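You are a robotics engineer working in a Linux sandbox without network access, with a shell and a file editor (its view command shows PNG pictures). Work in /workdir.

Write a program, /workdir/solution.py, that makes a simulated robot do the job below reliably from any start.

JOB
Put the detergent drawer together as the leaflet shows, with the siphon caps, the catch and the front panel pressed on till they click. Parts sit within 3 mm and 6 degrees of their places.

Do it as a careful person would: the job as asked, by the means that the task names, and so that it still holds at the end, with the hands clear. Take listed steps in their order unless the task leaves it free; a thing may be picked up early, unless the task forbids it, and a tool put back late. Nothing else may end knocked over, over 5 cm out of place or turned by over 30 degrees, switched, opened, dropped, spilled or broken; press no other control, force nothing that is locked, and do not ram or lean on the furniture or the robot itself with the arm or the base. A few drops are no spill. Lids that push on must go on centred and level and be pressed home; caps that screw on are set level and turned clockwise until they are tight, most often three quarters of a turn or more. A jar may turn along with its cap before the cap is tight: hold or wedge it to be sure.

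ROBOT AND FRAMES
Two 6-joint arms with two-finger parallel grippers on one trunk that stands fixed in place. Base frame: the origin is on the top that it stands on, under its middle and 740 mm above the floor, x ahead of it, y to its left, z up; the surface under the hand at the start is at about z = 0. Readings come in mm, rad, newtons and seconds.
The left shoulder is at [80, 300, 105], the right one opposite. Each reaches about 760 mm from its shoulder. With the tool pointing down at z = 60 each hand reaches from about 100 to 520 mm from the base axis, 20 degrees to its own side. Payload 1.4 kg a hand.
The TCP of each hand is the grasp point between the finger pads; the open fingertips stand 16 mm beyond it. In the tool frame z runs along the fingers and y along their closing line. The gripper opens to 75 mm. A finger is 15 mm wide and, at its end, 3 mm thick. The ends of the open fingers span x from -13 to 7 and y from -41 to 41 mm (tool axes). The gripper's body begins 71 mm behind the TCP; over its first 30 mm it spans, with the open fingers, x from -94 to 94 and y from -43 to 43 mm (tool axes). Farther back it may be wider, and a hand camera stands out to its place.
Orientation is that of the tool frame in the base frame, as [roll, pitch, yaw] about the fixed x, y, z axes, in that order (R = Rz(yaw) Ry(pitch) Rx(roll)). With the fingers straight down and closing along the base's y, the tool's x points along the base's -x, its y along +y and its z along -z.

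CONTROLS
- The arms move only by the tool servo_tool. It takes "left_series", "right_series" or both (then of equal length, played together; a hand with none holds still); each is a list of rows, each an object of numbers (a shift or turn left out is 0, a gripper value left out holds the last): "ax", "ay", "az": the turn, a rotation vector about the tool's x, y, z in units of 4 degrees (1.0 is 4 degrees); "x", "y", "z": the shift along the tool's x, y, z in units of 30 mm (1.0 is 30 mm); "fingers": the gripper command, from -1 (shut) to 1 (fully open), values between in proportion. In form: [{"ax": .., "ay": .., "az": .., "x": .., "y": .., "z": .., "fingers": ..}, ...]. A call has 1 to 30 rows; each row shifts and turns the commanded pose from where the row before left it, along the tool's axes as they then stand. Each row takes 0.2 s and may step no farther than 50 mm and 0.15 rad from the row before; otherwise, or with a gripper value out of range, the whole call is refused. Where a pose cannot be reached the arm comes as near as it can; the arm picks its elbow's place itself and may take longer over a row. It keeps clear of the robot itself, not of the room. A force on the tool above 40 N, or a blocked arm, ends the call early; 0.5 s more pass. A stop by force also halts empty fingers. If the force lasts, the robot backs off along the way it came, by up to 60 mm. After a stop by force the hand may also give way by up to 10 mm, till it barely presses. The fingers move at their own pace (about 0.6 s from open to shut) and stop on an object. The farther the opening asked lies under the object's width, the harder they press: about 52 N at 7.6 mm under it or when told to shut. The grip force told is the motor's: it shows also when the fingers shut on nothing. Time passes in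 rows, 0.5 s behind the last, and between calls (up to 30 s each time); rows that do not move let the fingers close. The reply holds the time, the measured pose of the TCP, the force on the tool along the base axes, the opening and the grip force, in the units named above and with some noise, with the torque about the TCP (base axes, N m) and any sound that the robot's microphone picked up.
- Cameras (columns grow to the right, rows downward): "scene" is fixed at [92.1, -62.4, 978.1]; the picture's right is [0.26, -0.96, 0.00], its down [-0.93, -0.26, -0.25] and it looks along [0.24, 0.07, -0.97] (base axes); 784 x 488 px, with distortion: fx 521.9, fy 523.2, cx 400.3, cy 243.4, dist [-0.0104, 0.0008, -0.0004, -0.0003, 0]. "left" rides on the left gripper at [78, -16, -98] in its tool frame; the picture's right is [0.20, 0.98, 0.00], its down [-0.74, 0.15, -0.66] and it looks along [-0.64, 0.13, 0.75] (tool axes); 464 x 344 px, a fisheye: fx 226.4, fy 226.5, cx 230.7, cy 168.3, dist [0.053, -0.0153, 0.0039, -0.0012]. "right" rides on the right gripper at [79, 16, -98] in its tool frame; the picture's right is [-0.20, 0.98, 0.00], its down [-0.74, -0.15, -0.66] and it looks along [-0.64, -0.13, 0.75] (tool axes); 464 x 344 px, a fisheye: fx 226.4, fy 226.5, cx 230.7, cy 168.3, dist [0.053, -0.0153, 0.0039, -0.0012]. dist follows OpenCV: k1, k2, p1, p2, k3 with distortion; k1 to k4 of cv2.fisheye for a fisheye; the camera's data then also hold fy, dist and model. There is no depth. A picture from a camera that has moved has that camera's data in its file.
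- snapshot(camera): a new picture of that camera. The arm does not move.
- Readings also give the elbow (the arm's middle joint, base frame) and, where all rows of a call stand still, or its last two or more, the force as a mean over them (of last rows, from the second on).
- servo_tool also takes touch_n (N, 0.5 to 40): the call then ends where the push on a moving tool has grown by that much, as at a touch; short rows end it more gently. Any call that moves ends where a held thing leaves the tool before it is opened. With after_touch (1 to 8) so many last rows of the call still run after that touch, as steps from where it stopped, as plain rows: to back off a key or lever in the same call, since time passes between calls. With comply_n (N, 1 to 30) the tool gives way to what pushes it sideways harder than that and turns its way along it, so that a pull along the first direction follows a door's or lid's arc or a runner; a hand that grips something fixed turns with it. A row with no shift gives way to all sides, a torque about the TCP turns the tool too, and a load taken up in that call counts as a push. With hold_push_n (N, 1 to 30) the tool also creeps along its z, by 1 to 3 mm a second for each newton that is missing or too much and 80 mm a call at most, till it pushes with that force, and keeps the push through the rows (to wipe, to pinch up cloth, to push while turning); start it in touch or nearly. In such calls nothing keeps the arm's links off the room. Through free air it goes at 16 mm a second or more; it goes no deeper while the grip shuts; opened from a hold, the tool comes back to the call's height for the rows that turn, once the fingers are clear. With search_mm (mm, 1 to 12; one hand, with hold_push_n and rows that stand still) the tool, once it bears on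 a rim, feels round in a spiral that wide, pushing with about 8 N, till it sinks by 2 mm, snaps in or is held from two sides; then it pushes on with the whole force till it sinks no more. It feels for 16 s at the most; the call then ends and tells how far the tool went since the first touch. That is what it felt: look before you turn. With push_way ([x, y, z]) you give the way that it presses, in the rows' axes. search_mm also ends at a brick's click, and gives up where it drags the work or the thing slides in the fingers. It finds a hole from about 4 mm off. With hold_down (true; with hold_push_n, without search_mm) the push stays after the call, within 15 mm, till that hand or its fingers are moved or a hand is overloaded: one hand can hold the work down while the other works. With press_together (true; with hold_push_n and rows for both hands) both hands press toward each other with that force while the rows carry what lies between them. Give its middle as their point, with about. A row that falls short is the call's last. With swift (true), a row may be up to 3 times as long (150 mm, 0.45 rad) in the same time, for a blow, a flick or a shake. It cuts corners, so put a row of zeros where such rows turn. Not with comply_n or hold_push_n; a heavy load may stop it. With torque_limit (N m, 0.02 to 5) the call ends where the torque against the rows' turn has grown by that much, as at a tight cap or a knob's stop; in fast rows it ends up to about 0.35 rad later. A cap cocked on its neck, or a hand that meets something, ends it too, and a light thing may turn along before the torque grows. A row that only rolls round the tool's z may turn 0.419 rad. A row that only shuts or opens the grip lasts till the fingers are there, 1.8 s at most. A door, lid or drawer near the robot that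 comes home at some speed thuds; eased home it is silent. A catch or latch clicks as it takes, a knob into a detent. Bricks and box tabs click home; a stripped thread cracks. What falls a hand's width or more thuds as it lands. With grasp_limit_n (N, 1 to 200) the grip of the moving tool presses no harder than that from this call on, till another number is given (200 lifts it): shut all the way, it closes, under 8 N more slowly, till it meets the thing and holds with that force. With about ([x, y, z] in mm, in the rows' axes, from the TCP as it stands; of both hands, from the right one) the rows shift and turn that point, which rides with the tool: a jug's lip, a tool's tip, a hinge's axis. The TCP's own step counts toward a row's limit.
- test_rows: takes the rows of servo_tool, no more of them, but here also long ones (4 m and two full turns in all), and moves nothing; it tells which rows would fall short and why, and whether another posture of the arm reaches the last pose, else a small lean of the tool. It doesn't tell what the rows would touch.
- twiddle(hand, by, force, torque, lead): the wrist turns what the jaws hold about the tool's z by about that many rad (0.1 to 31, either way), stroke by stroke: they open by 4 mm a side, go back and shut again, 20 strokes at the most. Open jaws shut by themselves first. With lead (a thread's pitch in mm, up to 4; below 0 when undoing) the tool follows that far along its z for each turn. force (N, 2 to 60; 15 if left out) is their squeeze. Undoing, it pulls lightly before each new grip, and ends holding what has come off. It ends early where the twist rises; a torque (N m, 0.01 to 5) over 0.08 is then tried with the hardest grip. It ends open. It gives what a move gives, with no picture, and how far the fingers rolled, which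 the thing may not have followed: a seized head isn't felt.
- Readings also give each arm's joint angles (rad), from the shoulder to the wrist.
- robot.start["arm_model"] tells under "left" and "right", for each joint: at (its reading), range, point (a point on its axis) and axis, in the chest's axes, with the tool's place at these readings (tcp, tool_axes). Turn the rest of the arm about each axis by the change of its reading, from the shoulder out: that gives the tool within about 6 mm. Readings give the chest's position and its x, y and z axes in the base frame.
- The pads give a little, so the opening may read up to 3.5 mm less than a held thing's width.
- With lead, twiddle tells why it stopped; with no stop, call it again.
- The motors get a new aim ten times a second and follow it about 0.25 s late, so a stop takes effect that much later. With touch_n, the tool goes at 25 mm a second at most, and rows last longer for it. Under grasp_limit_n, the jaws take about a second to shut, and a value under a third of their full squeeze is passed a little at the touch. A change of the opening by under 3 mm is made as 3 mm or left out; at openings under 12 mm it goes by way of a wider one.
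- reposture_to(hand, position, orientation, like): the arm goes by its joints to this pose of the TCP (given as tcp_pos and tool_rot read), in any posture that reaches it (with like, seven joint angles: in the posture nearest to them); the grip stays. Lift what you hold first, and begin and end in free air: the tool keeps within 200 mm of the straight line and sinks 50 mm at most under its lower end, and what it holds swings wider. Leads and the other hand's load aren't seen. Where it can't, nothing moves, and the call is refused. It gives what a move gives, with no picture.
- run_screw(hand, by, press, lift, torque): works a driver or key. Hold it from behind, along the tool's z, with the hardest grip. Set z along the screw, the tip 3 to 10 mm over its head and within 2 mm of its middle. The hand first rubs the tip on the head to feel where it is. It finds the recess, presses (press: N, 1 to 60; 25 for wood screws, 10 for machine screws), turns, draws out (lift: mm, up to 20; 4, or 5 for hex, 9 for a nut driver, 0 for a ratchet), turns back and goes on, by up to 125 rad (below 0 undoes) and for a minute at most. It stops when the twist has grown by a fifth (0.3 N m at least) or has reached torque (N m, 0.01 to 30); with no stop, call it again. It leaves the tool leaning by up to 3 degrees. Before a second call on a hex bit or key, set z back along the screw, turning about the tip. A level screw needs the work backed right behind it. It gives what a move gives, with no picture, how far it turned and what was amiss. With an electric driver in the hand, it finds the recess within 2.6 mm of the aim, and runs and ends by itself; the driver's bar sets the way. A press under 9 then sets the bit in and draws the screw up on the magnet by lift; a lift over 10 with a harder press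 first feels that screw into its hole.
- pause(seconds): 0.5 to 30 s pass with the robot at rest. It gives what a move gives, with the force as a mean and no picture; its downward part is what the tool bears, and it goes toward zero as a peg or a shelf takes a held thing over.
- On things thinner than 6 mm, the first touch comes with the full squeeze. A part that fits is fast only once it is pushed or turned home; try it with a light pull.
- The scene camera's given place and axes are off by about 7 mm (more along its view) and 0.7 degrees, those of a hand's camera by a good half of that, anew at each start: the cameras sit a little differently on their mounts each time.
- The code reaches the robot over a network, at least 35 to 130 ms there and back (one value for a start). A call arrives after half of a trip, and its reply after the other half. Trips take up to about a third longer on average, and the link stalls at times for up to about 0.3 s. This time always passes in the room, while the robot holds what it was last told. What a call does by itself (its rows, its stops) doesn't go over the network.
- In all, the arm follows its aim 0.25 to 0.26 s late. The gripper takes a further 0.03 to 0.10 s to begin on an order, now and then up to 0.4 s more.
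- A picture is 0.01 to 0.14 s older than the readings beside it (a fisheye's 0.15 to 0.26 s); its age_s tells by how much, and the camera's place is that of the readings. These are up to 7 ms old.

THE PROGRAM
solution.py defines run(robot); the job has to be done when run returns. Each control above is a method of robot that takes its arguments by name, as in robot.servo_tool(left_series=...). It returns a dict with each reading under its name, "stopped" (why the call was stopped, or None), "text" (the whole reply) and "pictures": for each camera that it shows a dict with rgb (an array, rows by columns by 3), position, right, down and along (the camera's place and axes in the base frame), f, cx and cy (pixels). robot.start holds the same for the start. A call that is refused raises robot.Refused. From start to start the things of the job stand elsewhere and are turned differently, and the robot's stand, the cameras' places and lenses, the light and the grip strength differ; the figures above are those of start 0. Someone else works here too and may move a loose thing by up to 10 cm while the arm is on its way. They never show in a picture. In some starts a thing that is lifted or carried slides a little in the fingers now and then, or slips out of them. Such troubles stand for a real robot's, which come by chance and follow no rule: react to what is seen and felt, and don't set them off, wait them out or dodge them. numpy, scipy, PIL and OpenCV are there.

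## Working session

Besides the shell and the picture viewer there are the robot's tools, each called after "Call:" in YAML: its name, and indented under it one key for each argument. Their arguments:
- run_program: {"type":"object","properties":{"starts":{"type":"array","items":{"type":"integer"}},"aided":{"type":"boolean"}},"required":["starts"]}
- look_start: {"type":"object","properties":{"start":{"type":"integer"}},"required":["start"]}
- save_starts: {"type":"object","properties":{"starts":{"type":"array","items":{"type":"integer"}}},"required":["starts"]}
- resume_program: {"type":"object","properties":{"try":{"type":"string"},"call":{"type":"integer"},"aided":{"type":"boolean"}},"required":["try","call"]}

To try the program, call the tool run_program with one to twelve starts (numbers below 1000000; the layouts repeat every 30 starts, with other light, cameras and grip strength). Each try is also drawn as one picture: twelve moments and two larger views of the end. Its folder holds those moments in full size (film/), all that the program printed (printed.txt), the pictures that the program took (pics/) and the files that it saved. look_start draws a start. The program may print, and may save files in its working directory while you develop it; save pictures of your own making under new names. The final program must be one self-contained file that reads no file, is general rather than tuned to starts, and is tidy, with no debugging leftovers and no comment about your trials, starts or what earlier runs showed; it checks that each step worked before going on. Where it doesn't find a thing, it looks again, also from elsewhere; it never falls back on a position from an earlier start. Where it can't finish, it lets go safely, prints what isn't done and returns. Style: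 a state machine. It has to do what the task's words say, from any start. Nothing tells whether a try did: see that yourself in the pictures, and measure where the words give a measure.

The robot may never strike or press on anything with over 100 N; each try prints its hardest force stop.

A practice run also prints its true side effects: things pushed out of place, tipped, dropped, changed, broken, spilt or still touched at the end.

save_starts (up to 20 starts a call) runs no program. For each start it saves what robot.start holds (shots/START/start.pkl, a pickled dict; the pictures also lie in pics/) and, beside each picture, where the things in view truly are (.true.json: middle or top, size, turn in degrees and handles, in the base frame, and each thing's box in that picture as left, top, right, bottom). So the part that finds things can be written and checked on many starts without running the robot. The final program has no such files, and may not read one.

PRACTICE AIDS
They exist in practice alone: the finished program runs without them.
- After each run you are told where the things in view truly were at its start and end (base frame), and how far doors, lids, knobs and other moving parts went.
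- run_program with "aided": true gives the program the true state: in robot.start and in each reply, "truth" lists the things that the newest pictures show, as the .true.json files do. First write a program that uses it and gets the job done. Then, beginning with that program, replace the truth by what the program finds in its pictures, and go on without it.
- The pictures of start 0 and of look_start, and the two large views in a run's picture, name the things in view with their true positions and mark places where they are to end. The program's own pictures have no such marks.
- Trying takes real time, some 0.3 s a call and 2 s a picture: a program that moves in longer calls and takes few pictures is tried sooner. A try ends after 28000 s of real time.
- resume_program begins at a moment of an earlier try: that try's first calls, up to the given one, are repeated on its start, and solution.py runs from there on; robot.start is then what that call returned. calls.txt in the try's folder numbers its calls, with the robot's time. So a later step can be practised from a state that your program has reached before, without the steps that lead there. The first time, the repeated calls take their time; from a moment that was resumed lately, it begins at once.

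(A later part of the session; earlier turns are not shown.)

```bash
cd /workdir; sed -n 1,270p src/f_belief.py
```

```text
# ---------------------------------------------------------------- what is where

STATES = 132
DRIFT = 0.005  # rad by which a joint's reading is off, beyond its steady error
LINKS = [Shape([drum(0, 36, UPPER_ARM, 36)], 50), Shape([drum(-20, 40, FOREARM[2], 36, FOREARM[0] + 8)], 50)]
MOTOR = Shape([Solid(46 * unit(grid(*[(-1, 0, 1)] * 3)))], 50)


class Belief:
    """One Kalman filter over the arms' reading errors and the poses of the cameras and the things."""

    def __init__(self):
        self.cov = np.zeros((STATES, STATES))
        self.members, self.used = [], 0

    def join(self, member, count):
        self.members.append(member)
        self.used += count
        return slice(self.used - count, self.used)

    def transform(self, rows, slopes):
        """Replaces some states by sums of all."""
        self.cov[rows] = slopes @ self.cov
        self.cov[:, rows] = self.cov @ slopes.T

    def update(self, slopes, information, pull):
        """Takes in a measurement of slopes @ state, given as its information and information times residual."""
        gain = self.cov @ slopes.T @ np.linalg.inv(np.eye(len(slopes)) + information @ slopes @ self.cov @ slopes.T)
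        step = gain @ pull
        self.cov -= gain @ information @ slopes @ self.cov
        self.cov = (self.cov + self.cov.T) / 2
        for member in self.members:
            member.correct(step[member.rows])


class Frame:
    """An uncertain pose within another frame."""

    def __init__(self, belief, parent, place, cov):
        self.belief, self.rows = belief, belief.join(self, 6)
        self.put(parent, place, cov)

    def put(self, parent, place, cov):
        self.parent, self.pose = parent, place
        self.belief.cov[self.rows] = self.belief.cov[:, self.rows] = 0
        self.loosen(cov)

    def move_to(self, parent):
        """Hands the frame over to another parent, where it is."""
        self.pose, slopes = self.within(parent) if parent else (self.world(), self.motion())
        self.parent = parent
        self.belief.transform(self.rows, slopes)

    def loosen(self, cov):
        self.belief.cov[self.rows, self.rows] += cov

    def correct(self, step):
        self.pose = self.pose @ nudge(step)

    def world(self):
        return self.parent.world() @ self.pose if self.parent else self.pose

    def motion(self):
        """How the frame moves, in its own axes, with the filter's states."""
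        slopes = adjoint(inv(self.pose)) @ self.parent.motion() if self.parent else np.zeros((6, STATES))
        slopes[:, self.rows] += np.eye(6)
        return slopes

    def within(self, other):
        """The pose in another frame, and how that moves with the states."""
        T = inv(other.world()) @ self.world()
        return T, self.motion() - adjoint(inv(T)) @ other.motion()


class Arm(Drive):
    """An arm whose true joint angles are its readings plus a steady and a drifting error."""

    def __init__(self, robot, hand, belief):
        self.belief, self.rows = belief, belief.join(self, 12)
        self.errors, self.shunned = np.zeros(12), []
        belief.cov[self.rows, self.rows] = np.diag(np.r_[[0.03] * 6, [DRIFT] * 6] ** 2)
        self.tool = Frame(belief, self, np.eye(4), spread(1.5, 0.4))
        self.camera = Frame(belief, self.tool, drawn_mount(hand), spread(4, 0.4))
        super().__init__(robot, hand)

    def take(self, reply):
        before = self.q
        super().take(reply)
        kept = np.exp(-np.linalg.norm(self.q - before) / 1.5 - 0.03)
        rows = slice(self.rows.start + 6, self.rows.stop)
        self.errors[6:] *= kept
        self.belief.cov[rows] *= kept
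        self.belief.cov[:, rows] *= kept
        self.belief.cov[rows, rows] += np.eye(6) * DRIFT ** 2 * (1 - kept ** 2)

    def correct(self, step):
        self.errors += step

    def error(self):
        return self.errors[:6] + self.errors[6:]

    def world(self):
        return forward(self.hand, self.q + self.error())

    def motion(self):
        slopes = np.zeros((6, STATES))
        slopes[:, self.rows] = np.tile(jacobian(self.hand, self.q + self.error()), 2)
        return slopes

    def joints_for(self, T):
        """The readings at which the tool truly has these poses."""
        return inverse(self.hand, T @ inv(self.tool.pose)) - self.error()

    def tool_at(self, q):
        return forward(self.hand, q + self.error()) @ self.tool.pose

    def run_up(self, T):
        """Joint steps over which the tool comes down to this pose, each long enough to take up the gears' slack."""
        q = self.joints_for(T)
        for height in (8, 12, 16, 20):
            down = (self.joints_for(shifted(T, -4 * EZ)) - q) * height / 4
            steps = np.where(down < 0, -1, 1) * np.maximum(np.abs(down), RUN_UP)
            if self.tool_at(q - steps)[2, 3] > T[2, 3] + 6:
                break
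        return steps

    def screens(self, margin):
        """The arm's shapes, with their poses and margins, as they hide things from a camera."""
        q = self.q + self.error()
        places = chain(self.hand, q)[1]
        links = [pose(rolls(2, -SIDE[self.hand] * q[0]) @ rolls(1, pitch), place) for pitch, place in zip(np.cumsum(q[1:3]), places)]
        motors = [(MOTOR, pose(None, place), 4) for place in (*places[1:], arm_balls(self.hand, q)[-1])]
        return [(gripper(round(self.width)), self.tool.world(), margin)] + [(s, T, 4) for s, T in zip(LINKS, links)] + motors


class Thing(Frame):
    """A part, or something else on the table. Its parent is what it stands in or is held by."""

    def __init__(self, belief, name, kind):
        super().__init__(belief, None, np.eye(4), 0)
        self.name, self.kind = name, kind
        self.known = self.confirmed = self.oriented = self.handled = self.fitted = False
        self.score = self.look = 0

    def middle(self):
        return apply(self.world(), self.kind.shape.middle)

    def perched(self):
        return apply(self.world(), self.kind.surface)[:, 2].min() > 3

    def lay(self, place, mm, degrees, perched=False):
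        """Takes it to rest at this pose. The catch and the standing panel look much the same either way round."""
        self.put(None, place, on_table(place, self.kind, mm, degrees, perched))
        self.known, self.oriented = True, not (self.kind is CATCH or self.kind is PANEL and place[2, 2] > 0.9)

    def turn_over(self, S):
        """Describes it anew after a turn that leaves it the same."""
        slopes = np.zeros((6, STATES))
        slopes[:, self.rows] = adjoint(inv(S))
        self.pose = self.pose @ S
        self.belief.transform(self.rows, slopes)

    def rides_on(self, other):
        return self.parent is other or isinstance(self.parent, Thing) and self.parent.rides_on(other)

    def held(self):
        return self.parent is not None and not isinstance(self.parent, Thing)

    def slide(self, mm, degrees):
        """Covariance of a slide: in the fingers, in its seat or on the table."""
        if self.held():
            A = adjoint(inv(self.pose) @ pose(None, PAD))
            return A @ spread(mm * np.array([1, 0.1, 1]), degrees * np.array([0.3, 1, 0.3])) @ A.T
        return spread(mm, degrees) if self.parent else on_table(self.world(), self.kind, mm, degrees)

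    def unsettle(self, mm, degrees):
        self.loosen(self.slide(mm, degrees))

    def pinch(self, arm, grasp):
        """Takes it into the fingers, which centre it and turn it to their faces."""
        self.move_to(arm.tool)
        point, normal = apply(grasp, PAD), self.pose[:3, :3] @ grasp[:3, 1]
        squared = pose(Rotation.align_vectors([EY], [normal])[0].as_matrix() @ self.pose[:3, :3])
        self.pose = shifted(squared, apply(self.pose, point) * [1, 0, 1] - apply(squared, point))
        A = adjoint(inv(self.pose) @ pose(None, PAD))
        slopes = np.zeros((6, STATES))
        slopes[:, self.rows] = A @ np.diag([1, 0, 1, 0, 1, 0]) @ np.linalg.inv(A)
        self.belief.transform(self.rows, slopes)
        self.loosen(A @ spread([0.7, 0.4, 0.7], [1, 1.5, 1]) @ A.T)
        self.handled, self.fitted, arm.clicked = True, False, False


def on_table(T, kind, mm, degrees, perched=False):
    """Covariance of a pose that may slide and turn on the table; perched on something, it may also rise and tilt."""
    A = adjoint(inv(T) @ pose(None, apply(T, kind.shape.middle)))
    rise, tilt = (8, 450 / kind.shape.radius) if perched else (0.2, 0.1)
    return A @ spread([mm, mm, rise], [tilt, tilt, degrees]) @ A.T


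def apart(kind, a, b):
    """How far the corners of a thing lie apart at two poses, at its best turn."""
    return min(np.linalg.norm(apply(a @ S, kind.surface) - apply(b, kind.surface), axis=1).max() for S in kind.turns)


def nearest_rest(kind, T, rests):
    """Of some ways to rest on the table, the one nearest to a pose."""
    return max(rests, key=lambda rest: max(rest[2, :3] @ (T @ S)[2, :3] for S in kind.turns))


def nearest_turn(kind, T, wanted):
    """The turn that leaves a thing the same and brings its pose nearest to the wanted one."""
    return max(kind.turns, key=lambda S: np.trace((T @ S)[:3, :3].T @ wanted[:3, :3]))


def levelled(kind, T, rest):
    """The pose on the table nearest to this one in which a thing rests like that."""
    rest = max((rest @ S for S in kind.turns), key=lambda turned: turned[2, :3] @ T[2, :3])
    M = T[:3, :3] @ rest[:3, :3].T
    flat = pose(turn(np.arctan2(M[1, 0] - M[0, 1], M[0, 0] + M[1, 1]) * EZ)) @ rest
    return shifted(flat, (apply(T, kind.shape.middle) - apply(flat, kind.shape.middle)) * [1, 1, 0])


def misjudgement(shape, T):
    """Covariance of the errors that all edges share when a camera has a shape at this pose."""
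    ray = shape.middle - inv(T)[:3, 3]
    mm = 0.001 * np.linalg.norm(ray) * (1 + shape.rounding.max() / 2)
    depth = np.r_[0.001 * ray * np.linalg.norm(ray) / shape.radius, 0, 0, 0]
    A = adjoint(pose(None, shape.middle))
    return A @ (spread(mm, mm / shape.levers / DEG) + np.outer(depth, depth)) @ A.T


def passing(kind):
    """The share of its edges that a thing has to match."""
    return 0.45 if kind in (DRAWER, STAND) else 0.5


class World:
    """The things on the table, found and followed in the cameras' pictures."""

    def __init__(self, robot):
        self.robot, self.belief = robot, Belief()
        self.arms = [Arm(robot, hand, self.belief) for hand in HANDS]
        self.arms[0].other, self.arms[1].other = self.arms[::-1]
        self.guise = Frame(self.belief, None, np.eye(4), 0)
        self.overhead = Frame(self.belief, None, View(robot.start["pictures"]["scene"]).told, spread(8, 0.7))
        kinds = {"drawer": DRAWER, "leaflet": LEAFLET, "panel": PANEL, "softener cup": SOFTENER, "bleach cup": BLEACH,
                 "basket": BASKET, "catch": CATCH, "stand": STAND, "gate": GATE, "first cap": CAP, "second cap": CAP}
        self.things = {name: Thing(self.belief, name, kind) for name, kind in kinds.items()}
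        self.drawer, self.stand, self.gate = (self.things[name] for name in ("drawer", "stand", "gate"))
        self.looks = 0
        for arm in self.arms:
            self.view = View(robot.start["pictures"][arm.hand])
            self.see_fingers(arm)

    def known(self, but=None):
        return [t for t in self.things.values() if t.known and t is not but]

    def pinch(self, thing, arm, grasp):
        """Gives a thing to an arm. Its camera will always misjudge it in the same way: that is the thing's guise."""
        thing.pinch(arm, grasp)
        self.guise.put(thing, np.eye(4), misjudgement(thing.kind.shape, thing.within(arm.camera)[0]))

    def load(self, arm):
        """Points on what an arm holds, in the tool's frame."""
        return next((apply(t.pose, t.kind.surface) for t in self.things.values() if t.parent is arm.tool), None)

    def look(self, arm=None, only=None):
        """Takes a picture and brings the belief up to date, on all things or only on the drawer and these."""
        name = arm.hand if arm else "scene"
        self.view = View(self.robot.snapshot(camera=name)["pictures"][name])
```

```bash
cd /workdir; sed -n 270,520p src/f_belief.py
```

```text
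        self.view = View(self.robot.snapshot(camera=name)["pictures"][name])
        self.camera = arm.camera if arm else self.overhead
        self.looks += 1
        things = [t for t in self.things.values() if t is not self.drawer and (only is None or t in only)]
        eye = self.camera.world()[:3, 3]
        order = sorted(things, key=lambda t: np.linalg.norm(t.middle() - eye) / t.kind.shape.radius * (1 + 9 * (t.kind is LEAFLET)))
        if not self.drawer.known:
            self.seek(self.drawer)
        elif not self.follow(self.drawer):
            self.trail(self.drawer)
        missed = [t for t in order if t.known and not self.follow(t)]
        for thing in things:
            lost = not thing.known or thing in missed and not self.follow(thing)
            if lost and thing.parent in (None, self.stand) and self.steady():
                self.seek(thing)

    def seen(self, thing):
        return thing.known and thing.look == self.looks

    def steady(self):
        """Whether the camera's pose beside the drawer is known well."""
        slopes = self.camera.within(self.drawer)[1][3:]
        return self.drawer.known and np.trace(slopes @ self.belief.cov @ slopes.T) < (2.5 * DEG) ** 2

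    def screens(self, thing, place):
        """All that may hide a thing at this pose: shapes, their poses and margins."""
        shapes = [s for arm in self.arms for s in arm.screens(0.3 if thing.parent is arm.tool else 1.5)]
        for other in self.things.values():
            if other.rides_on(thing):
                shapes.append((other.kind.shape, place @ inv(thing.world()) @ other.world(), 0.3))
            elif other.known and other is not thing:
                shapes.append((other.kind.shape, other.world(), 0.3 if thing.rides_on(other) else 0.8))
        return shapes

    def sight(self, thing, T, cov):
        camera = self.camera.world()
        up = unit([0, -0.88, 0.47]) if thing.kind is LEAFLET else (camera @ T)[2, :3] * (thing.kind is not PANEL or not thing.held())
        screens = [(shape, inv(camera) @ place, margin) for shape, place, margin in self.screens(thing, camera @ T)]
        return Sighting(self.view, thing.kind.shape, thing.kind.colour, T, cov, up, screens)

    def fuse(self, sighting, frame, camera, shape, suspect):
        """Takes a sighting into the filter. If it is far off, the suspect has slid; without one it is left out."""
        T, slopes = frame.within(camera)
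        damping = np.linalg.inv(np.eye(6) + sighting.information @ misjudgement(shape, T) * (0.2 if frame is self.guise else 1))
        information = damping @ sighting.information
        pull = damping @ (sighting.pull + sighting.information @ offset(inv(T) @ sighting.pose))
        if shape is CAP.shape:
            information[5] = information[:, 5] = pull[5] = 0
        expected = information + information @ slopes @ self.belief.cov @ slopes.T @ information
        surprise = pull @ np.linalg.solve(expected + 1e-6 * np.diag(np.diag(expected)) + 1e-9 * np.eye(6), pull)
        if surprise > 30 and suspect:
            move = offset(inv(T) @ sighting.pose)
            degrees = np.linalg.norm(move[3:]) / DEG * (suspect.kind.shape is shape)
            suspect.unsettle(max(np.linalg.norm(move[:3]), 3), max(degrees, 100 / suspect.kind.shape.radius))
        elif surprise > 60:
            return False
        self.belief.update(slopes, information, pull)
        return True

    def adopt(self, thing, sighting, rest):
        """Takes a thing to be where a sighting has it: resting on the table like that or, with no rest, perched."""
        T = self.camera.world() @ sighting.pose
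        thing.lay(T if rest is None else levelled(thing.kind, T, rest), 60, 20, rest is None)
        self.fuse(sighting, thing, self.camera, thing.kind.shape, thing)
        thing.score, thing.look = sighting.score, self.looks

    def see_fingers(self, arm):
        T, slopes = arm.tool.within(arm.camera)
        shape = finger_ends(OPEN + 1.3)
        sighting = Sighting(self.view, shape, DARK, T, slopes @ self.belief.cov @ slopes.T + spread(0.3, 0.01), -EZ)
        if sighting.score > 0.4:
            self.fuse(sighting, arm.tool, arm.camera, shape, None)

    def follow(self, thing):
        """Fits a thing near where it is thought to be; false if the picture should show it there but doesn't."""
        own = thing.held() and thing.parent is self.camera.parent
        frame, shape = self.guise if own else thing, thing.kind.shape
        T, slopes = frame.within(self.camera)
        distance = np.linalg.norm(apply(T, shape.middle))
        if self.seen(thing) or shape.radius / distance * self.view.focal[0] < 7:
            return True
        cov = slopes @ self.belief.cov @ slopes.T
        if thing is not self.drawer and not thing.held() and not self.steady():
            return True
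        sighting = self.sight(thing, T, cov * 1.5 + spread(0.2, 0.2))
        if sighting.length < 40 or sighting.seen < 0.2:
            return True
        if thing is self.drawer:
            doubtful, slide, better = 0.8, thing.slide(10, 3), sighting.score + 0.08
        else:
            doubtful = 0 if thing.fitted or not (thing.parent or thing.handled) else 0.42 if own else 0.7
            slide, better = thing.slide(max(shape.radius / 12, 4), 6), max(sighting.score + 0.12, 0.58)
        if sighting.score < doubtful:
            wider = self.sight(thing, T, cov * 1.5 + spread(0.2, 0.2) + slide)
            sighting = wider if wider.score > better else sighting
        thing.score = sighting.score
        if thing.fitted:
            suspect = self.drawer if sighting.score > 0.7 else None
        else:
            suspect = thing if sighting.score > 0.58 or not thing.handled else None
        needed = 0.7 if own and thing.kind is PANEL else passing(thing.kind)
        if sighting.score > needed and self.fuse(sighting, frame, self.camera, shape, suspect):
            thing.look = self.looks
            thing.confirmed |= self.camera is not self.overhead
        return self.seen(thing) or sighting.seen < (0.3 if thing is self.drawer else 0.4)

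    def trail(self, thing):
        """Looks for a thing by its edges alone, farther and farther round the place where it was."""
        T, slopes = thing.within(self.camera)
        cov = slopes @ self.belief.cov @ slopes.T + on_table(thing.world(), thing.kind, 10, 3)
        best = None
        for shift in sorted(grid(range(-100, 101, 25), range(-100, 101, 25), [0]), key=np.linalg.norm)[1:61]:
            sighting = self.sight(thing, T @ pose(None, shift), cov)
            if sighting.seen > 0.25 and sighting.score > (best.score if best else max(0.55, thing.score + 0.2)):
                best = sighting
                if best.score > 0.7:
                    break
        if best:
            self.adopt(thing, best, thing.kind.rests[0])

    def face(self, panel):
        """Tells the standing panel's back from its front by its hooks; false if the picture leaves that open."""
        T, slopes = panel.within(self.camera)
        cov = slopes @ self.belief.cov @ slopes.T + spread([5, 2, 0.3], [0.2, 0.2, 1])
        fits = [max((self.sight(panel, T @ S @ pose(None, x * EX), cov) for x in (0, -12, 12, -24, 24)), key=lambda fit: fit.support(0.4))
                for S in (np.eye(4), ABOUT_FACE)]
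        hooks = [fit.support(0.22, (fit.point[:, 1] > 1.5) & (np.abs(fit.point[:, 0]) > 62)) for fit in fits]
        best = fits[np.argmax(hooks)]
        told = np.ptp(hooks) > 6 and best.score > 0.45
        if told:
            self.adopt(panel, best, PANEL.rests[0])
        return told

    def uncovered(self, thing):
        """The pixels in which a thing may be sought: not the robot's, the leaflet's, or those of its like."""
        view, camera = self.view, self.camera.world()
        uv = np.stack(np.meshgrid(*[np.arange(1.5, n, 4) for n in view.light.shape[::-1]]), -1)
        rays = view.rays(uv).reshape(-1, 3) @ camera[:3, :3].T
        ends = camera[:3, 3] + rays * (camera[2, 3] / np.maximum(-rays[:, 2], 0.05))[:, None]
        free = np.ones(len(ends), bool)
        covers = [s for arm in self.arms for s in arm.screens(3)]
        covers += [(t.kind.shape.hull, t.world(), 8 if t.kind is LEAFLET else 3) for t in self.known(thing)
                   if (t.kind.colour == thing.kind.colour or t.kind is LEAFLET) and not t.rides_on(thing)]
        for shape, T, margin in covers:
            free &= ~shape.hides(apply(inv(T), camera[:3, 3]), apply(inv(T), ends), margin)
        free = cv2.resize(free.reshape(uv.shape[:2]).astype(np.float32), view.light.shape[::-1]) > 0.5
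        if thing.kind.colour in (BROWN, None):
            free &= cv2.dilate(view.share(BLUE), np.ones((3, 3), np.uint8)) < 0.5
        return (free * view.usable).astype(np.float32)

    def ground(self, uv, height):
        """Where the rays through pixels meet a level."""
        camera = self.camera.world()
        rays = self.view.rays(uv) @ camera[:3, :3].T
        return camera[:3, 3] + rays * ((camera[2, 3] - height) / np.maximum(-rays[..., 2], 0.05))[..., None]

    def seeds(self, kind, share):
        """Places on the table where the picture has much of a colour."""
        if kind is LEAFLET:
            return grid(range(430, 680, 60), range(-420, 321, 60), [0])
        rows, columns = np.nonzero(cv2.erode((share > 0.5).astype(np.uint8), np.ones((3, 3), np.uint8)))
        places = self.ground(np.c_[columns, rows], kind.shape.middle[2]) * [1, 1, 0]
        front, side = (560, 560) if kind is DRAWER else (680, 760)
        places = places[(places[:, 0] > -20) & (places[:, 0] < front) & (np.abs(places[:, 1]) < side)]
        seeds = []
        while len(places) > 8 and len(seeds) < 12:
            near = np.linalg.norm(places[::len(places) // 100 + 1, None, :2] - places[:, :2], axis=2) < kind.shape.radius * 0.8
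            seeds.append(places[near[near.sum(1).argmax()]].mean(0))
            places = places[np.linalg.norm(places - seeds[-1], axis=1) > kind.shape.radius * 0.8]
        return seeds

    def perches(self, kind, seeds):
        """Places in, on and against the drawer and the stand that the camera could take for these on the table."""
        eye = self.camera.world()[:3, 3] - kind.shape.middle[2] * EZ
        levels = grid([self.drawer], (FLOOR, RIM / 2, RIM)) + grid([self.stand], (10, 21))
        places = [(under, seed + (eye - seed) * level / eye[2]) for seed in seeds for under, level in levels if under.known]
        return [p for under, p in places if under.kind.shape.hull.distance(apply(inv(under.world()), p)) < 15]

    def guesses(self, thing, share, free):
        """Poses at which a thing's silhouette suits the picture, the best first, each with the number of its rest."""
        kind, view, back = thing.kind, self.view, inv(self.camera.world())
        found, seeds, rests = [], self.seeds(kind, share * free), kind.rests[:kind.usual]
        if thing.handled and kind is not PANEL:
            seeds, rests = seeds + self.perches(kind, seeds), kind.rests
        for seed, (number, rest) in itertools.product(seeds, enumerate(rests)):
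            upright = abs(rest[2, 2]) > 0.9
            period = 15 if kind is CAP and upright else 180 if upright and len(kind.turns) > 1 else 360
            for yaw in (-97, -90, -83) if kind is LEAFLET else range(0, period, 15):
                T = pose(about(EZ, yaw), seed) @ rest
                middle = apply(T, kind.shape.middle)
                local = apply(back, middle)
                size = kind.shape.radius / np.linalg.norm(local) * view.focal[0]
                if 7 < size < 260 and local[2] > 0.3 * np.linalg.norm(local):
                    score, shift = contrast(view, kind, back @ T, share, free, int(min(size * 0.6, 14 if kind is LEAFLET else 40)))
                    if score > 0.3:
                        found.append((score, shifted(T, self.ground(view.project(local) + shift, middle[2]) - middle), number))
        best = []
        for score, T, number in sorted(found, key=lambda f: -f[0])[:60 + 100 * thing.handled]:
            same = (n == number and apart(kind, T, other) < min(0.6 * kind.shape.radius, 18 + 100 * (kind.colour is None))
                    for _, other, n in best)
            if len(best) < 8 + 8 * thing.handled and (not best or score > 0.7 * best[0][0]) and not any(same):
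                best.append((score, T, number))
        return best

    def seek_in_stand(self, gate, share, free):
        """Looks for the gate all along its stand's slot; true if it is there."""
        (T, slopes), best = self.stand.within(self.camera), None
        for x in sorted(range(-56, 57, 8), key=abs):
            place = shifted(SLOT, x * EX)
            moves = adjoint(inv(place)) @ slopes
            play = spread([4, 1.5, 0.3 + abs(x) / 30], [4, 0.3 + abs(x) / 8, 1.5])
            sighting = self.sight(gate, T @ place, moves @ self.belief.cov @ moves.T + play)
            if sighting.seen > 0.25 and sighting.score > (best[0].score + 0.03 if best else 0.55):
                if contrast(self.view, GATE, sighting.pose, share, free, 0)[0] > 0.4:
                    best = sighting, place, play
        if best:
            gate.put(self.stand, *best[1:])
            self.fuse(best[0], gate, self.camera, GATE.shape, gate)
            gate.known, gate.oriented, gate.score, gate.look = True, True, best[0].score, self.looks
        return bool(best)

    def seek(self, thing):
        """Looks for a thing anywhere in the picture. The gate begins in its stand, and is not to be taken for a cap."""
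        kind, camera = thing.kind, self.camera
        if kind is CAP and not (self.gate.known or self.gate.handled):
            return
        share, free = self.view.share(kind.colour), self.uncovered(thing)
        if kind is GATE and (self.stand.known and self.seek_in_stand(thing, share, free) or not (thing.confirmed or thing.handled)):
            return
        results = []
        for score, T, number in self.guesses(thing, share, free):
            guess, perched = inv(camera.world()) @ T, T[2, 3] > kind.rests[number][2, 3] + 1
            slopes = adjoint(inv(guess)) @ camera.motion()
            loose = on_table(T, kind, 20, 4) if kind is LEAFLET else on_table(T, kind, 2 + 0.05 * kind.shape.radius, 6, perched)
            sighting = self.sight(thing, guess, loose + slopes @ self.belief.cov @ slopes.T * (0.05 if self.steady() else 0.5))
            score = contrast(self.view, kind, sighting.pose, share, free, 0)[0]
            if sighting.score > passing(kind) and sighting.seen > 0.5 and score > (0.3 if kind in (DRAWER, LEAFLET) else 0.55):
                merit = sighting.score + score - 0.12 * (number >= kind.usual) - 0.06 * perched
                results.append((merit, sighting, None if perched else kind.rests[number]))
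                if kind is DRAWER and sighting.score > 0.7:
                    break
        if results:
            before, oriented = thing.world(), thing.known and thing.oriented
            self.adopt(thing, *max(results, key=lambda result: result[0])[1:])
            thing.turn_over(nearest_turn(kind, thing.world(), before))
            unmoved = apart(kind, before, thing.world()) < 8
            thing.oriented |= oriented and unmoved
            thing.confirmed = thing.confirmed and unmoved or kind is LEAFLET
        elif thing.known and kind is not LEAFLET:
            thing.known = thing.confirmed and contrast(self.view, kind, thing.within(camera)[0], share, free, 3)[0] > 0.25
```

```bash
cd /workdir; cat src/g_plan.py
```

```text
# ---------------------------------------------------------------- planning

TALLEST = 72.0
SWEEP, SWEEP_STROKE = 30.0, 60.0
FIXTURES = Shape([drum(0, 58, 40, 58), drum(0, 32, 900, 32)]
                 + [s for y in (-300, 300) for s in (box(10, 110, y - 50, y + 50, 0, 140), box(20, 100, y - 105, y + 105, 0, 12))], 500)
AROUND_LEAFLET = Shape([Solid([(x, y, z) for x in (-222, 222) for y, z in ((-8, 0), (136, 272), (150, 272), (200, 0))])], 500)
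ANY_LEAFLET = Shape([Solid([(x, y, z) for y in (-560, 520) for x, z in ((440, 0), (580, 270), (820, 270), (820, 0))])], 500)


class Room:
    """Height map of all that stands on the table, and the place that the other arm takes."""

    CORNER, SIZE = np.array([-260, -920]), np.array([1200, 1840])

    def __init__(self, world, without=None):
        self.world, self.maps = world, {}
        self.heights = np.zeros(self.SIZE, np.uint16)
        shapes = [(FIXTURES, np.eye(4))] + [(ANY_LEAFLET, np.eye(4))] * (not world.things["leaflet"].known)
        shapes += [(AROUND_LEAFLET if t.kind is LEAFLET else t.kind.shape, t.world()) for t in world.known(without) if not t.held()]
        for shape, T in shapes:
            for solid in shape.solids:
                self.add(solid, T)

    def add(self, solid, T):
        corners = apply(T, solid.corners)[:, :2] - self.CORNER
        low, high = (np.clip(c, 0, self.SIZE).astype(int) for c in (corners.min(0) - 1, corners.max(0) + 2))
        x, y = (np.arange(low[k], high[k], dtype=np.float32) + self.CORNER[k] + 0.5 for k in range(2))
        top, bottom = np.full((len(x), len(y)), 999, np.float32), np.full((len(x), len(y)), -99, np.float32)
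        for a, b, c, d in (solid.planes @ inv(T)).astype(np.float32):
            level = (0.3 - d - a * x[:, None] - b * y) / (c if abs(c) > 1e-4 else 1e-4)
            top, bottom = (np.minimum(top, level), bottom) if c > -1e-4 else (top, np.maximum(bottom, level))
        patch = self.heights[low[0]:high[0], low[1]:high[1]]
        patch[:] = np.maximum(patch, np.where(top > bottom, top, 0).clip(0, 999))

    def gap(self, points, radius, floor=0):
        """For each set of points, its least height above all that is within the radius."""
        cell = 1 if radius < 8 else 4
        if radius not in self.maps:
            heights = self.heights if cell == 1 else cv2.dilate(self.heights, np.ones((4, 4), np.uint8), anchor=(0, 0))[::4, ::4]
            size = 2 * (radius // cell) + 1
            self.maps[radius] = cv2.dilate(heights, cv2.getStructuringElement(cv2.MORPH_ELLIPSE, (size, size)))
        index = np.clip((points[..., :2] - self.CORNER) // cell, 0, self.SIZE // cell - 1).astype(int)
        return (points[..., 2] - np.maximum(self.maps[radius][index[..., 0], index[..., 1]], floor)).min(-1)

    def near_gap(self, arm, q, width, load=None):
        """Above zero where postures leave the few mm that slow and watched moves need."""
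        T = arm.tool_at(q)
        gaps = [self.gap(apply_each(T, tip_points(width)), 2) - 1.8, self.gap(apply_each(T, body_points(arm.hand, width)), 8) - 6,
                self.gap(arm_balls(arm.hand, q + arm.error())[..., 3:, :], 48) - BALL - 4]
        return np.min(gaps + ([] if load is None else [self.gap(apply_each(T, load), 2) - 1]), axis=0)

    def far_gap(self, arm, q, width, load=None):
        """Above zero where postures leave room for brisk moves, even if loose things have been shifted."""
        points = np.vstack([tip_points(width)[::4], body_points(arm.hand, width)] + ([] if load is None else [load]))
        return np.minimum(self.gap(apply_each(arm.tool_at(q), points), 20, TALLEST) - 14,
                          self.gap(arm_balls(arm.hand, q + arm.error())[..., 3:, :], 60, TALLEST) - BALL - 14)

    def robot_gaps(self, arm, q, margin):
        """Above zero where postures keep the hand off its own arm, the wrist in front, and the arm off the other one."""
        hand, balls = self.cloud(arm, q)
        gaps = [np.linalg.norm(hand[:, ::3, None] - balls[:, None, :9], axis=-1).min((1, 2)) - BALL - 12, own_gap(arm.hand, q) + 2,
                ((chain(arm.hand, q)[1][3] - foot(arm.hand)) * rolls(2, -SIDE[arm.hand] * q[:, 0])[..., 0]).sum(1) - 50]
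        for points, radius in zip(self.cloud(arm.other, arm.other.q[None]), (5, BALL)):
            tree = cKDTree(points[0])
            gaps.append(np.minimum(tree.query(hand[:, ::3])[0].min(1), tree.query(balls)[0].min(1) - BALL) - radius - margin)
        return np.transpose(gaps)

    def cloud(self, arm, q):
        points = [tip_points(OPEN)[::12], body_points(arm.hand, OPEN)] + [p for p in [self.world.load(arm)] if p is not None]
        return apply_each(arm.tool_at(q), np.vstack(points)), arm_balls(arm.hand, q + arm.error())


@functools.lru_cache(None)
def grasps(kind):
    """The ways to grip a kind of thing: tool poses in its frame, widths, and what speaks against each."""
    pad = np.array([(x, 0, z) for x, z in grid(np.arange(-19.5, 6, 1.5), np.arange(-7.25, 16, 1.5)) if x > -19 + 0.85 * z])
    found = []
    for axis, width, points, handicap in kind.pinches:
        closing = np.eye(3)[axis]
        hand = np.vstack([tip_points(round(width + 2)), body_points("left", round(width + 2)), body_points("right", 0)[-30:]])
        for point, side, angle in grid(points, (1, -1) if len(kind.turns) == 1 else (1,), np.arange(0, 360, 7.5 if kind is GATE else 15)):
            along = about(closing, angle) @ (-EZ if axis < 2 else EX)
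            R = np.array([np.cross(side * closing, along), side * closing, along]).T
            G = pose(R, point - R @ PAD)
            touched = [pad[kind.shape.distance(apply(G, pad + s * (width / 2 - 1.2) * EY)) < 0] for s in (-1, 1)]
            area = min(len(t) for t in touched) * 1.5 ** 2
            gap = min(kind.shape.distance(apply(G, hand)).min(), gripper(round(width + 2)).distance(apply(inv(G), kind.shape.point)).min())
            if area > 25 and gap > 0.3:
                aside = np.linalg.norm((apply(G, np.vstack(touched).mean(0)) - kind.shape.middle)[:2] * (1 - closing[:2]))
                found.append((G, round(width), handicap + 80 / min(area, 250) + 0.05 * min(aside, 40)))
    return tuple(np.array(column) for column in zip(*found))


def catches(kind, grasp, opening, up, margin):
    """Whether the open hand would catch on a thing on its way straight up from a grasp, or down to it."""
    return gripper(int(opening)).hides(-1e4 * up @ grasp[:3, :3], apply(inv(grasp), kind.shape.point[::2]), margin).any()


class Station:
    """A place where an arm takes or leaves a thing, coming straight down by the stroke."""

    def __init__(self, arm, grasp, width, cost, place, stroke):
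        self.arm, self.grasp, self.width, self.place, self.stroke, self.cost = arm, grasp, width, place, stroke, cost


def station_costs(room, arm, tools, widths, strokes):
    """What speaks against each tool pose as the lower end of a stroke; endless if it can't be done."""
    cost = np.full(len(tools), np.inf)
    i = np.flatnonzero(tools[:, 2, 2] < -0.15)
    low = arm.joints_for(tools[i])
    high = arm.joints_for(tools[i] + np.multiply.outer(strokes[i], pose(None, EZ) - np.eye(4)))
    slack = np.minimum(leeway(low), leeway(high))
    reached = (slack > 0.04) & (np.abs(high - low).max(1) < 1)
    i, low, high, slack = i[reached], low[reached], high[reached], slack[reached]
    for width in np.unique(widths[i]):
        k = np.flatnonzero(widths[i] == width)
        k = k[room.near_gap(arm, low[k], width + 8) > 0]
        own = np.minimum(own_gap(arm.hand, low[k]), own_gap(arm.hand, high[k]))
        k, own = k[own > 0], own[own > 0]
        T = tools[i[k]]
        tips = [room.gap(apply_each(T, tip_points(w)), r) for w, r in ((width + 8, 2), (min(width + 14, OPEN), 4))]
        body = room.gap(apply_each(T, body_points(arm.hand, width + 8)), 16)
        view = T[:, 2, :3] @ arm.camera.pose[:3, 2]
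        cost[i[k]] = (2 * (1 + T[:, 2, 2]) + (1 + view) + 25 * np.maximum(0.25 - slack[k], 0) ** 2 * 2 + 2 * np.maximum(0.9 - low[k, 2], 0)
                      + 0.3 * np.clip(4.5 - tips[0], 0, 3) + 0.1 * np.clip(3 - tips[1], 0, 5) + 0.08 * np.clip(16 - body, 0, 10)
                      + 0.06 * np.maximum(20 - own, 0) + 3 * np.maximum(low[k, 2] - 2.4, 0)
                      + sum(weight * np.exp(-((low[k] - q) ** 2).sum(1) / 0.3 ** 2) for q, weight in arm.shunned))
    return cost


def over_turns(room, arm, kind, places, poses, widths, stroke=None):
    """For places and grasps: the least cost among the thing's turns, the pose that has it, and the strokes."""
    turned = np.asarray(places)[:, None] @ np.array(kind.turns)
    tools = turned[:, None] @ poses[None, :, None]
    top = apply_each(turned[:, 0], kind.shape.hull.corners)[..., 2].max(-1)[:, None, None]
    lowest = apply_each(tools, FINGER_END[:2])[..., 2].min(-1)
    lowest = np.minimum(lowest - top, room.gap(apply_each(tools, tip_points(30)[::16]), 12))
    strokes = np.maximum(9 - lowest, 20) if stroke is None else np.full(tools.shape[:3], stroke)
    costs = station_costs(room, arm, tools.reshape(-1, 4, 4), np.broadcast_to(widths[:, None], strokes.shape).ravel(), strokes.ravel())
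    costs, ups = costs.reshape(strokes.shape), turned[..., 2, :3].round(2)
    for up in np.unique(ups.reshape(-1, 3), axis=0):
        facing = (ups == up).all(-1)
        for k in np.flatnonzero((np.isfinite(costs) & facing[:, None]).any((0, 2))):
            if catches(kind, poses[k], widths[k] + 8, up, 1.5):
                costs[:, k][facing] += np.inf if catches(kind, poses[k], widths[k] + 8, up, 0.2) else 0.5
    best = costs.argmin(2)
    return costs.min(2), turned[np.arange(len(turned))[:, None], best], np.take_along_axis(strokes, best[..., None], 2)[..., 0]


def off_the_table(kind, rest):
    """Zero for the grasps that can be had when a thing rests on the table like this, else endless."""
    poses, widths, _ = grasps(kind)
    turned = rest @ np.array(kind.turns)
    tools = turned[None] @ poses[:, None]
    lowest = np.minimum(apply_each(tools, tip_points(8))[..., 2].min(-1) - 2, apply_each(tools, body_points("left", 8))[..., 2].min(-1) - 6)
    above = (lowest > 0) & (tools[..., 2, 2] < -0.3)
    free = [any(not catches(kind, G, width + 8, T[2, :3], 0.2) for T in turned[i]) for G, width, i in zip(poses, widths, above)]
    return np.where(free, 0, np.inf)


def best_of_each_way(costs, poses):
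    """The cheapest grasp of each direction."""
    order = np.argsort(costs)[:np.isfinite(costs).sum()]
    return order[np.unique(poses[order, :3, :3].round(2).reshape(-1, 9) + 0.0, axis=0, return_index=True)[1]]


def free_places(room, thing, rest, home, rng):
    """Some poses in which a thing can be set down well apart from all others, with the detours to them."""
    kind = thing.kind
    period = 360 // len(kind.turns) if rest[2, 2] > 0.9 else 360
    turned = np.array([pose(about(EZ, yaw)) @ rest for yaw in range(0, period, 15)])
    places = np.vstack([pose(None, (x, y, 0)) @ turned for x, y in grid(range(180, 461, 40), range(-520, 521, 40))])
    places = places[room.gap(apply_each(places, kind.surface), 32) > -0.5]
    detours = sum(np.linalg.norm(places[:, :2, 3] - end[:2], axis=1) for end in (thing.middle(), home[:3, 3]))
    near = np.argsort(detours + 800 * rng.random(len(places)))[:40 if period == 15 else 200]
    return places[near], detours[near]


def plan_move(world, thing, home, stroke, rng):
    """A station to take a thing at, one to leave it at, and whether that is its home or a place for a new grip."""
    kind, room = thing.kind, Room(world, thing)
    poses, widths, flaws = grasps(kind)
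    takes = [over_turns(room, arm, kind, [thing.world()], poses, widths, stroke if thing.parent else None) for arm in world.arms]
    fits = [over_turns(room, arm, kind, [home], poses, widths, stroke) for arm in world.arms]
    take, fit = (np.array([result[0][0] for result in results]) for results in (takes, fits))
    fit += 3 * (poses[:, 2, 2] > -np.cos(35 * DEG))
    onward, stop = 1.5 * (fit + flaws), np.full(take.shape, -1)
    if (take + onward).min() > (99 if kind is GATE and thing.parent else 7):
        up, rest = thing.world()[2, 2], nearest_rest(kind, thing.world(), kind.rests)
        rests = kind.rests[:1] if up > 0.9 else kind.rests if up < -0.9 or kind is SOFTENER else [kind.rests[0], rest]
        places, detours = (np.concatenate(c) for c in zip(*[free_places(room, thing, rest, home, rng) for rest in rests]))
        bare = [off_the_table(kind, rest) for rest in rests]
        roles = [*take] + [role + b for role in (*take, *fit, *bare) for b in bare]
        chosen = np.unique(np.concatenate([best_of_each_way(role + flaws, poses) for role in roles]))
        leaves = [over_turns(room, arm, kind, places, poses[chosen], widths[chosen]) for arm in world.arms]
        between = np.array([result[0] for result in leaves])
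        for _ in range(3):
            from_place = (between + onward[:, None, chosen]).min((0, 2)) + 2 + detours / 1000
            via = between + flaws[chosen] + from_place[:, None]
            stop[:, chosen] = np.where(via.min(1) < onward[:, chosen], via.argmin(1), stop[:, chosen])
            onward[:, chosen] = np.minimum(via.min(1), onward[:, chosen])
    a, k = np.unravel_index((take + onward).argmin(), take.shape)
    if not np.isfinite(take[a, k] + onward[a, k]):
        return None
    last = stop[a, k] < 0
    ends = [(takes[a], (0, k)), (fits[a], (0, k)) if last else (leaves[a], (stop[a, k], np.searchsorted(chosen, k)))]
    return [Station(world.arms[a], poses[k], widths[k], *(column[i] for column in result)) for result, i in ends] + [last]


def plan_set_down(world, arm, thing, grasp, width, rng):
    """A station at which an arm can stand or lay on the table what it holds with this grasp, or None."""
    kind, room = thing.kind, Room(world)
    rests = [kind.rests[0], nearest_rest(kind, thing.world(), kind.rests)]
    places, detours = (np.concatenate(c) for c in zip(*[free_places(room, thing, rest, thing.world(), rng) for rest in rests]))
    costs, turned, strokes = (column[:, 0] for column in over_turns(room, arm, kind, places, grasp[None], np.array([width])))
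    i = (costs + detours / 500).argmin()
    return Station(arm, grasp, width, costs[i], turned[i], strokes[i]) if np.isfinite(costs[i]) else None


def pointing_down():
    """Tool poses in which the lowest point of the shut fingers lies at the origin."""
    turns = [about(EZ, yaw) @ about(EY, 180 + tilt) for yaw, tilt in grid(range(0, 360, 15), range(-40, 41, 10))]
    return np.array([pose(R, R @ (5 * np.sign(R[2, 0].round(2)) * EX - FINGER_END[:2].mean(0))) for R in turns])


def shut_costs(room, tools, stroke):
    """For each arm, what speaks against bringing its shut fingers down to each tool pose."""
    return np.array([station_costs(room, arm, tools, np.full(len(tools), -4), np.full(len(tools), stroke)) for arm in room.world.arms])


def plan_push(world, thing):
    """The arm that can best push on a thing's top with shut fingers, its tool's pose on the thing, and its point of touch."""
    top = np.r_[thing.kind.shape.middle[:2], thing.kind.shape.high[2]]
    poses = shifted(pointing_down(), top)
    costs = shut_costs(Room(world, thing), thing.world() @ poses, 20) + 6 * (1 + poses[:, 2, 2])
    a, k = np.unravel_index(costs.argmin(), costs.shape)
    return (world.arms[a], poses[k], apply(inv(poses[k]), top)) if np.isfinite(costs[a, k]) else None


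def plan_sweep(world, thing, rng):
    """The arm that can best rake a thing into the open with shut fingers, its tool's first pose beside it, and its way."""
    count, crowded, cleared = 12000, Room(world), Room(world, thing)
    points, ways = apply(thing.world(), thing.kind.surface), rolls(2, rng.uniform(0, 2 * np.pi, count))[..., 0]
    touches = (rng.choice(points, count) + thing.middle()) / 2
    touches[:, 2] = points[:, 2].min() + min(np.ptp(points[:, 2]) / 4, 9)
    paths = np.linspace(touches - rng.uniform(12, 60, (count, 1)) * ways, touches + SWEEP * ways, 6, axis=1)
    moved = points + SWEEP * ways[:, None]
    i = np.flatnonzero((crowded.gap(paths[:, :1], 7) > 0) & (cleared.gap(paths, 7) > 0) & (cleared.gap(moved, 0) > -3))[:1000].repeat(6)
    crowding = sum((cleared.gap(moved[i, :, None] * [1, 1, 0], radius) < -FLOOR).mean(1) for radius in (7, 16, 24, 40))
    tools = rng.choice(pointing_down(), (len(i), 1)).repeat(6, 1)
    tools[..., :3, 3] += paths[i]
    costs = shut_costs(crowded, tools[:, 0], SWEEP_STROKE) + sum(shut_costs(cleared, tools[:, k], 20) for k in range(1, 6)) / 5
    costs += 8 * crowding + np.abs(moved[i, :, 0].mean(1) - 320) / 20
    if not np.isfinite(costs).any():
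        return None
    a, k = np.unravel_index(costs.argmin(), costs.shape)
    return world.arms[a], inv(thing.world()) @ tools[k, 0], paths[i[k], -1] - paths[i[k], 0]


def raised(q, angle):
    return q - angle * np.eye(6)[1]


def ladder(room, arm, T, width):
    """Postures that lead up from a tool pose, straight as far as the arm can, until there is room for brisk moves."""
    steps, straight = [arm.joints_for(T)], True
    for height in (4, *range(12, 150, 12)):
        q = arm.joints_for(shifted(T, height * EZ))
        straight = straight and leeway(q) > 0.04
        steps.append(q if straight else raised(steps[-1], 0.03))
        if room.far_gap(arm, steps[-1], width, room.world.load(arm)) > 0:
            break
    return steps


def route(room, arm, goal, width, rng):
    """Joint angles that lead from the arm's posture to the goal, or None."""
    load, start = room.world.load(arm), arm.q
    ends = arm.tool_at(np.array([start, goal]))[:, :3, 3]
    allowed = min(room.near_gap(arm, np.array([start, goal]), width, load).min() - 1, 0)
    cramped = np.minimum(room.robot_gaps(arm, start[None], 40) - 4, 0)

    def free(a, b):
        q = np.linspace(a, b, int(np.abs(b - a) @ [25, 25, 20, 14, 10, 7]) + 3)[1:]
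        close = np.linalg.norm(arm.tool_at(q)[:, None, :2, 3] - ends[:, :2], axis=2).min(1) < 35
        gaps = np.where(close, room.near_gap(arm, q, width, load) - allowed, room.far_gap(arm, q, width, load))
        return (gaps > 0).all() and (room.robot_gaps(arm, q, 40 * (not close.all())) > cramped).all()

    lifts = [[raised(end, a) for a in (0, 0.1, 0.2, 0.35, 0.55) if leeway(raised(end, a)) > 0.02] for end in (start, goal)]
    ups, downs = ([q for q in lifted if free(end, q)] or [end] for lifted, end in zip(lifts, (start, goal)))
    for a, b in sorted(grid(ups, downs), key=lambda pair: -pair[0][1] - pair[1][1]):
        if free(a, b):
            return [a, b, goal]
    a, b = ups[-1], downs[-1]
    for i in range(60):
        share = rng.uniform(0.2, 1, 6) * [0, 1, 1, 1, 1, 0.5]
        first, second = (np.clip(q + share * (PARKED - q) + rng.normal(size=6) * i / 200, LOWEST + 0.1, HIGHEST - 0.1) for q in (a, b))
        if free(a, first) and free(first, second) and free(second, b):
            return [a, first, second, b, goal]
    return None


def viewpoints(room, arm, points, distances, rng, judge):
    """Postures from which an arm's camera sees these points, the best first; judge rates the ways of looking."""
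    count, target = 5000, points.mean(0)
    rays = unit(rng.normal(size=(count, 3)))
    rays[:, 2] = -np.abs(rays[:, 2])
    distance = rng.uniform(*distances, count)
    across = unit(np.cross(rays, rng.normal(size=(count, 3))))
    aside = Rotation.from_euler("xy", np.c_[rng.uniform(-26, -16, count), rng.uniform(-22, 22, count)], degrees=True)
    cameras = np.tile(np.eye(4), (count, 1, 1))
    cameras[:, :3, :3] = np.stack([across, np.cross(rays, across), rays], -1) @ aside.as_matrix()
    cameras[:, :3, 3] = target - rays * distance[:, None]
    q = arm.joints_for(cameras @ inv(arm.camera.pose))
    costs = judge(rays) + distance / 200 + 0.1 * np.abs(q - arm.q).max(1)
    i = np.flatnonzero(leeway(q) > 0.15)
    i = i[room.far_gap(arm, q[i], OPEN) > 0]
    i = i[np.argsort(costs[i])]
    i = i[(room.robot_gaps(arm, q[i], 60) > 0).all(1)][:30]
    screens = arm.other.screens(3) + [(t.kind.shape, t.world(), -0.3) for t in room.world.known()]
    for k in i:
        hidden = np.any([shape.hides(apply(inv(T), cameras[k, :3, 3]), apply(inv(T), points), margin)
                         for shape, T, margin in screens], axis=0)
        costs[k] += 5 * hidden.mean()
    return [(costs[k], q[k]) for k in i[np.argsort(costs[i])][:4]]
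```

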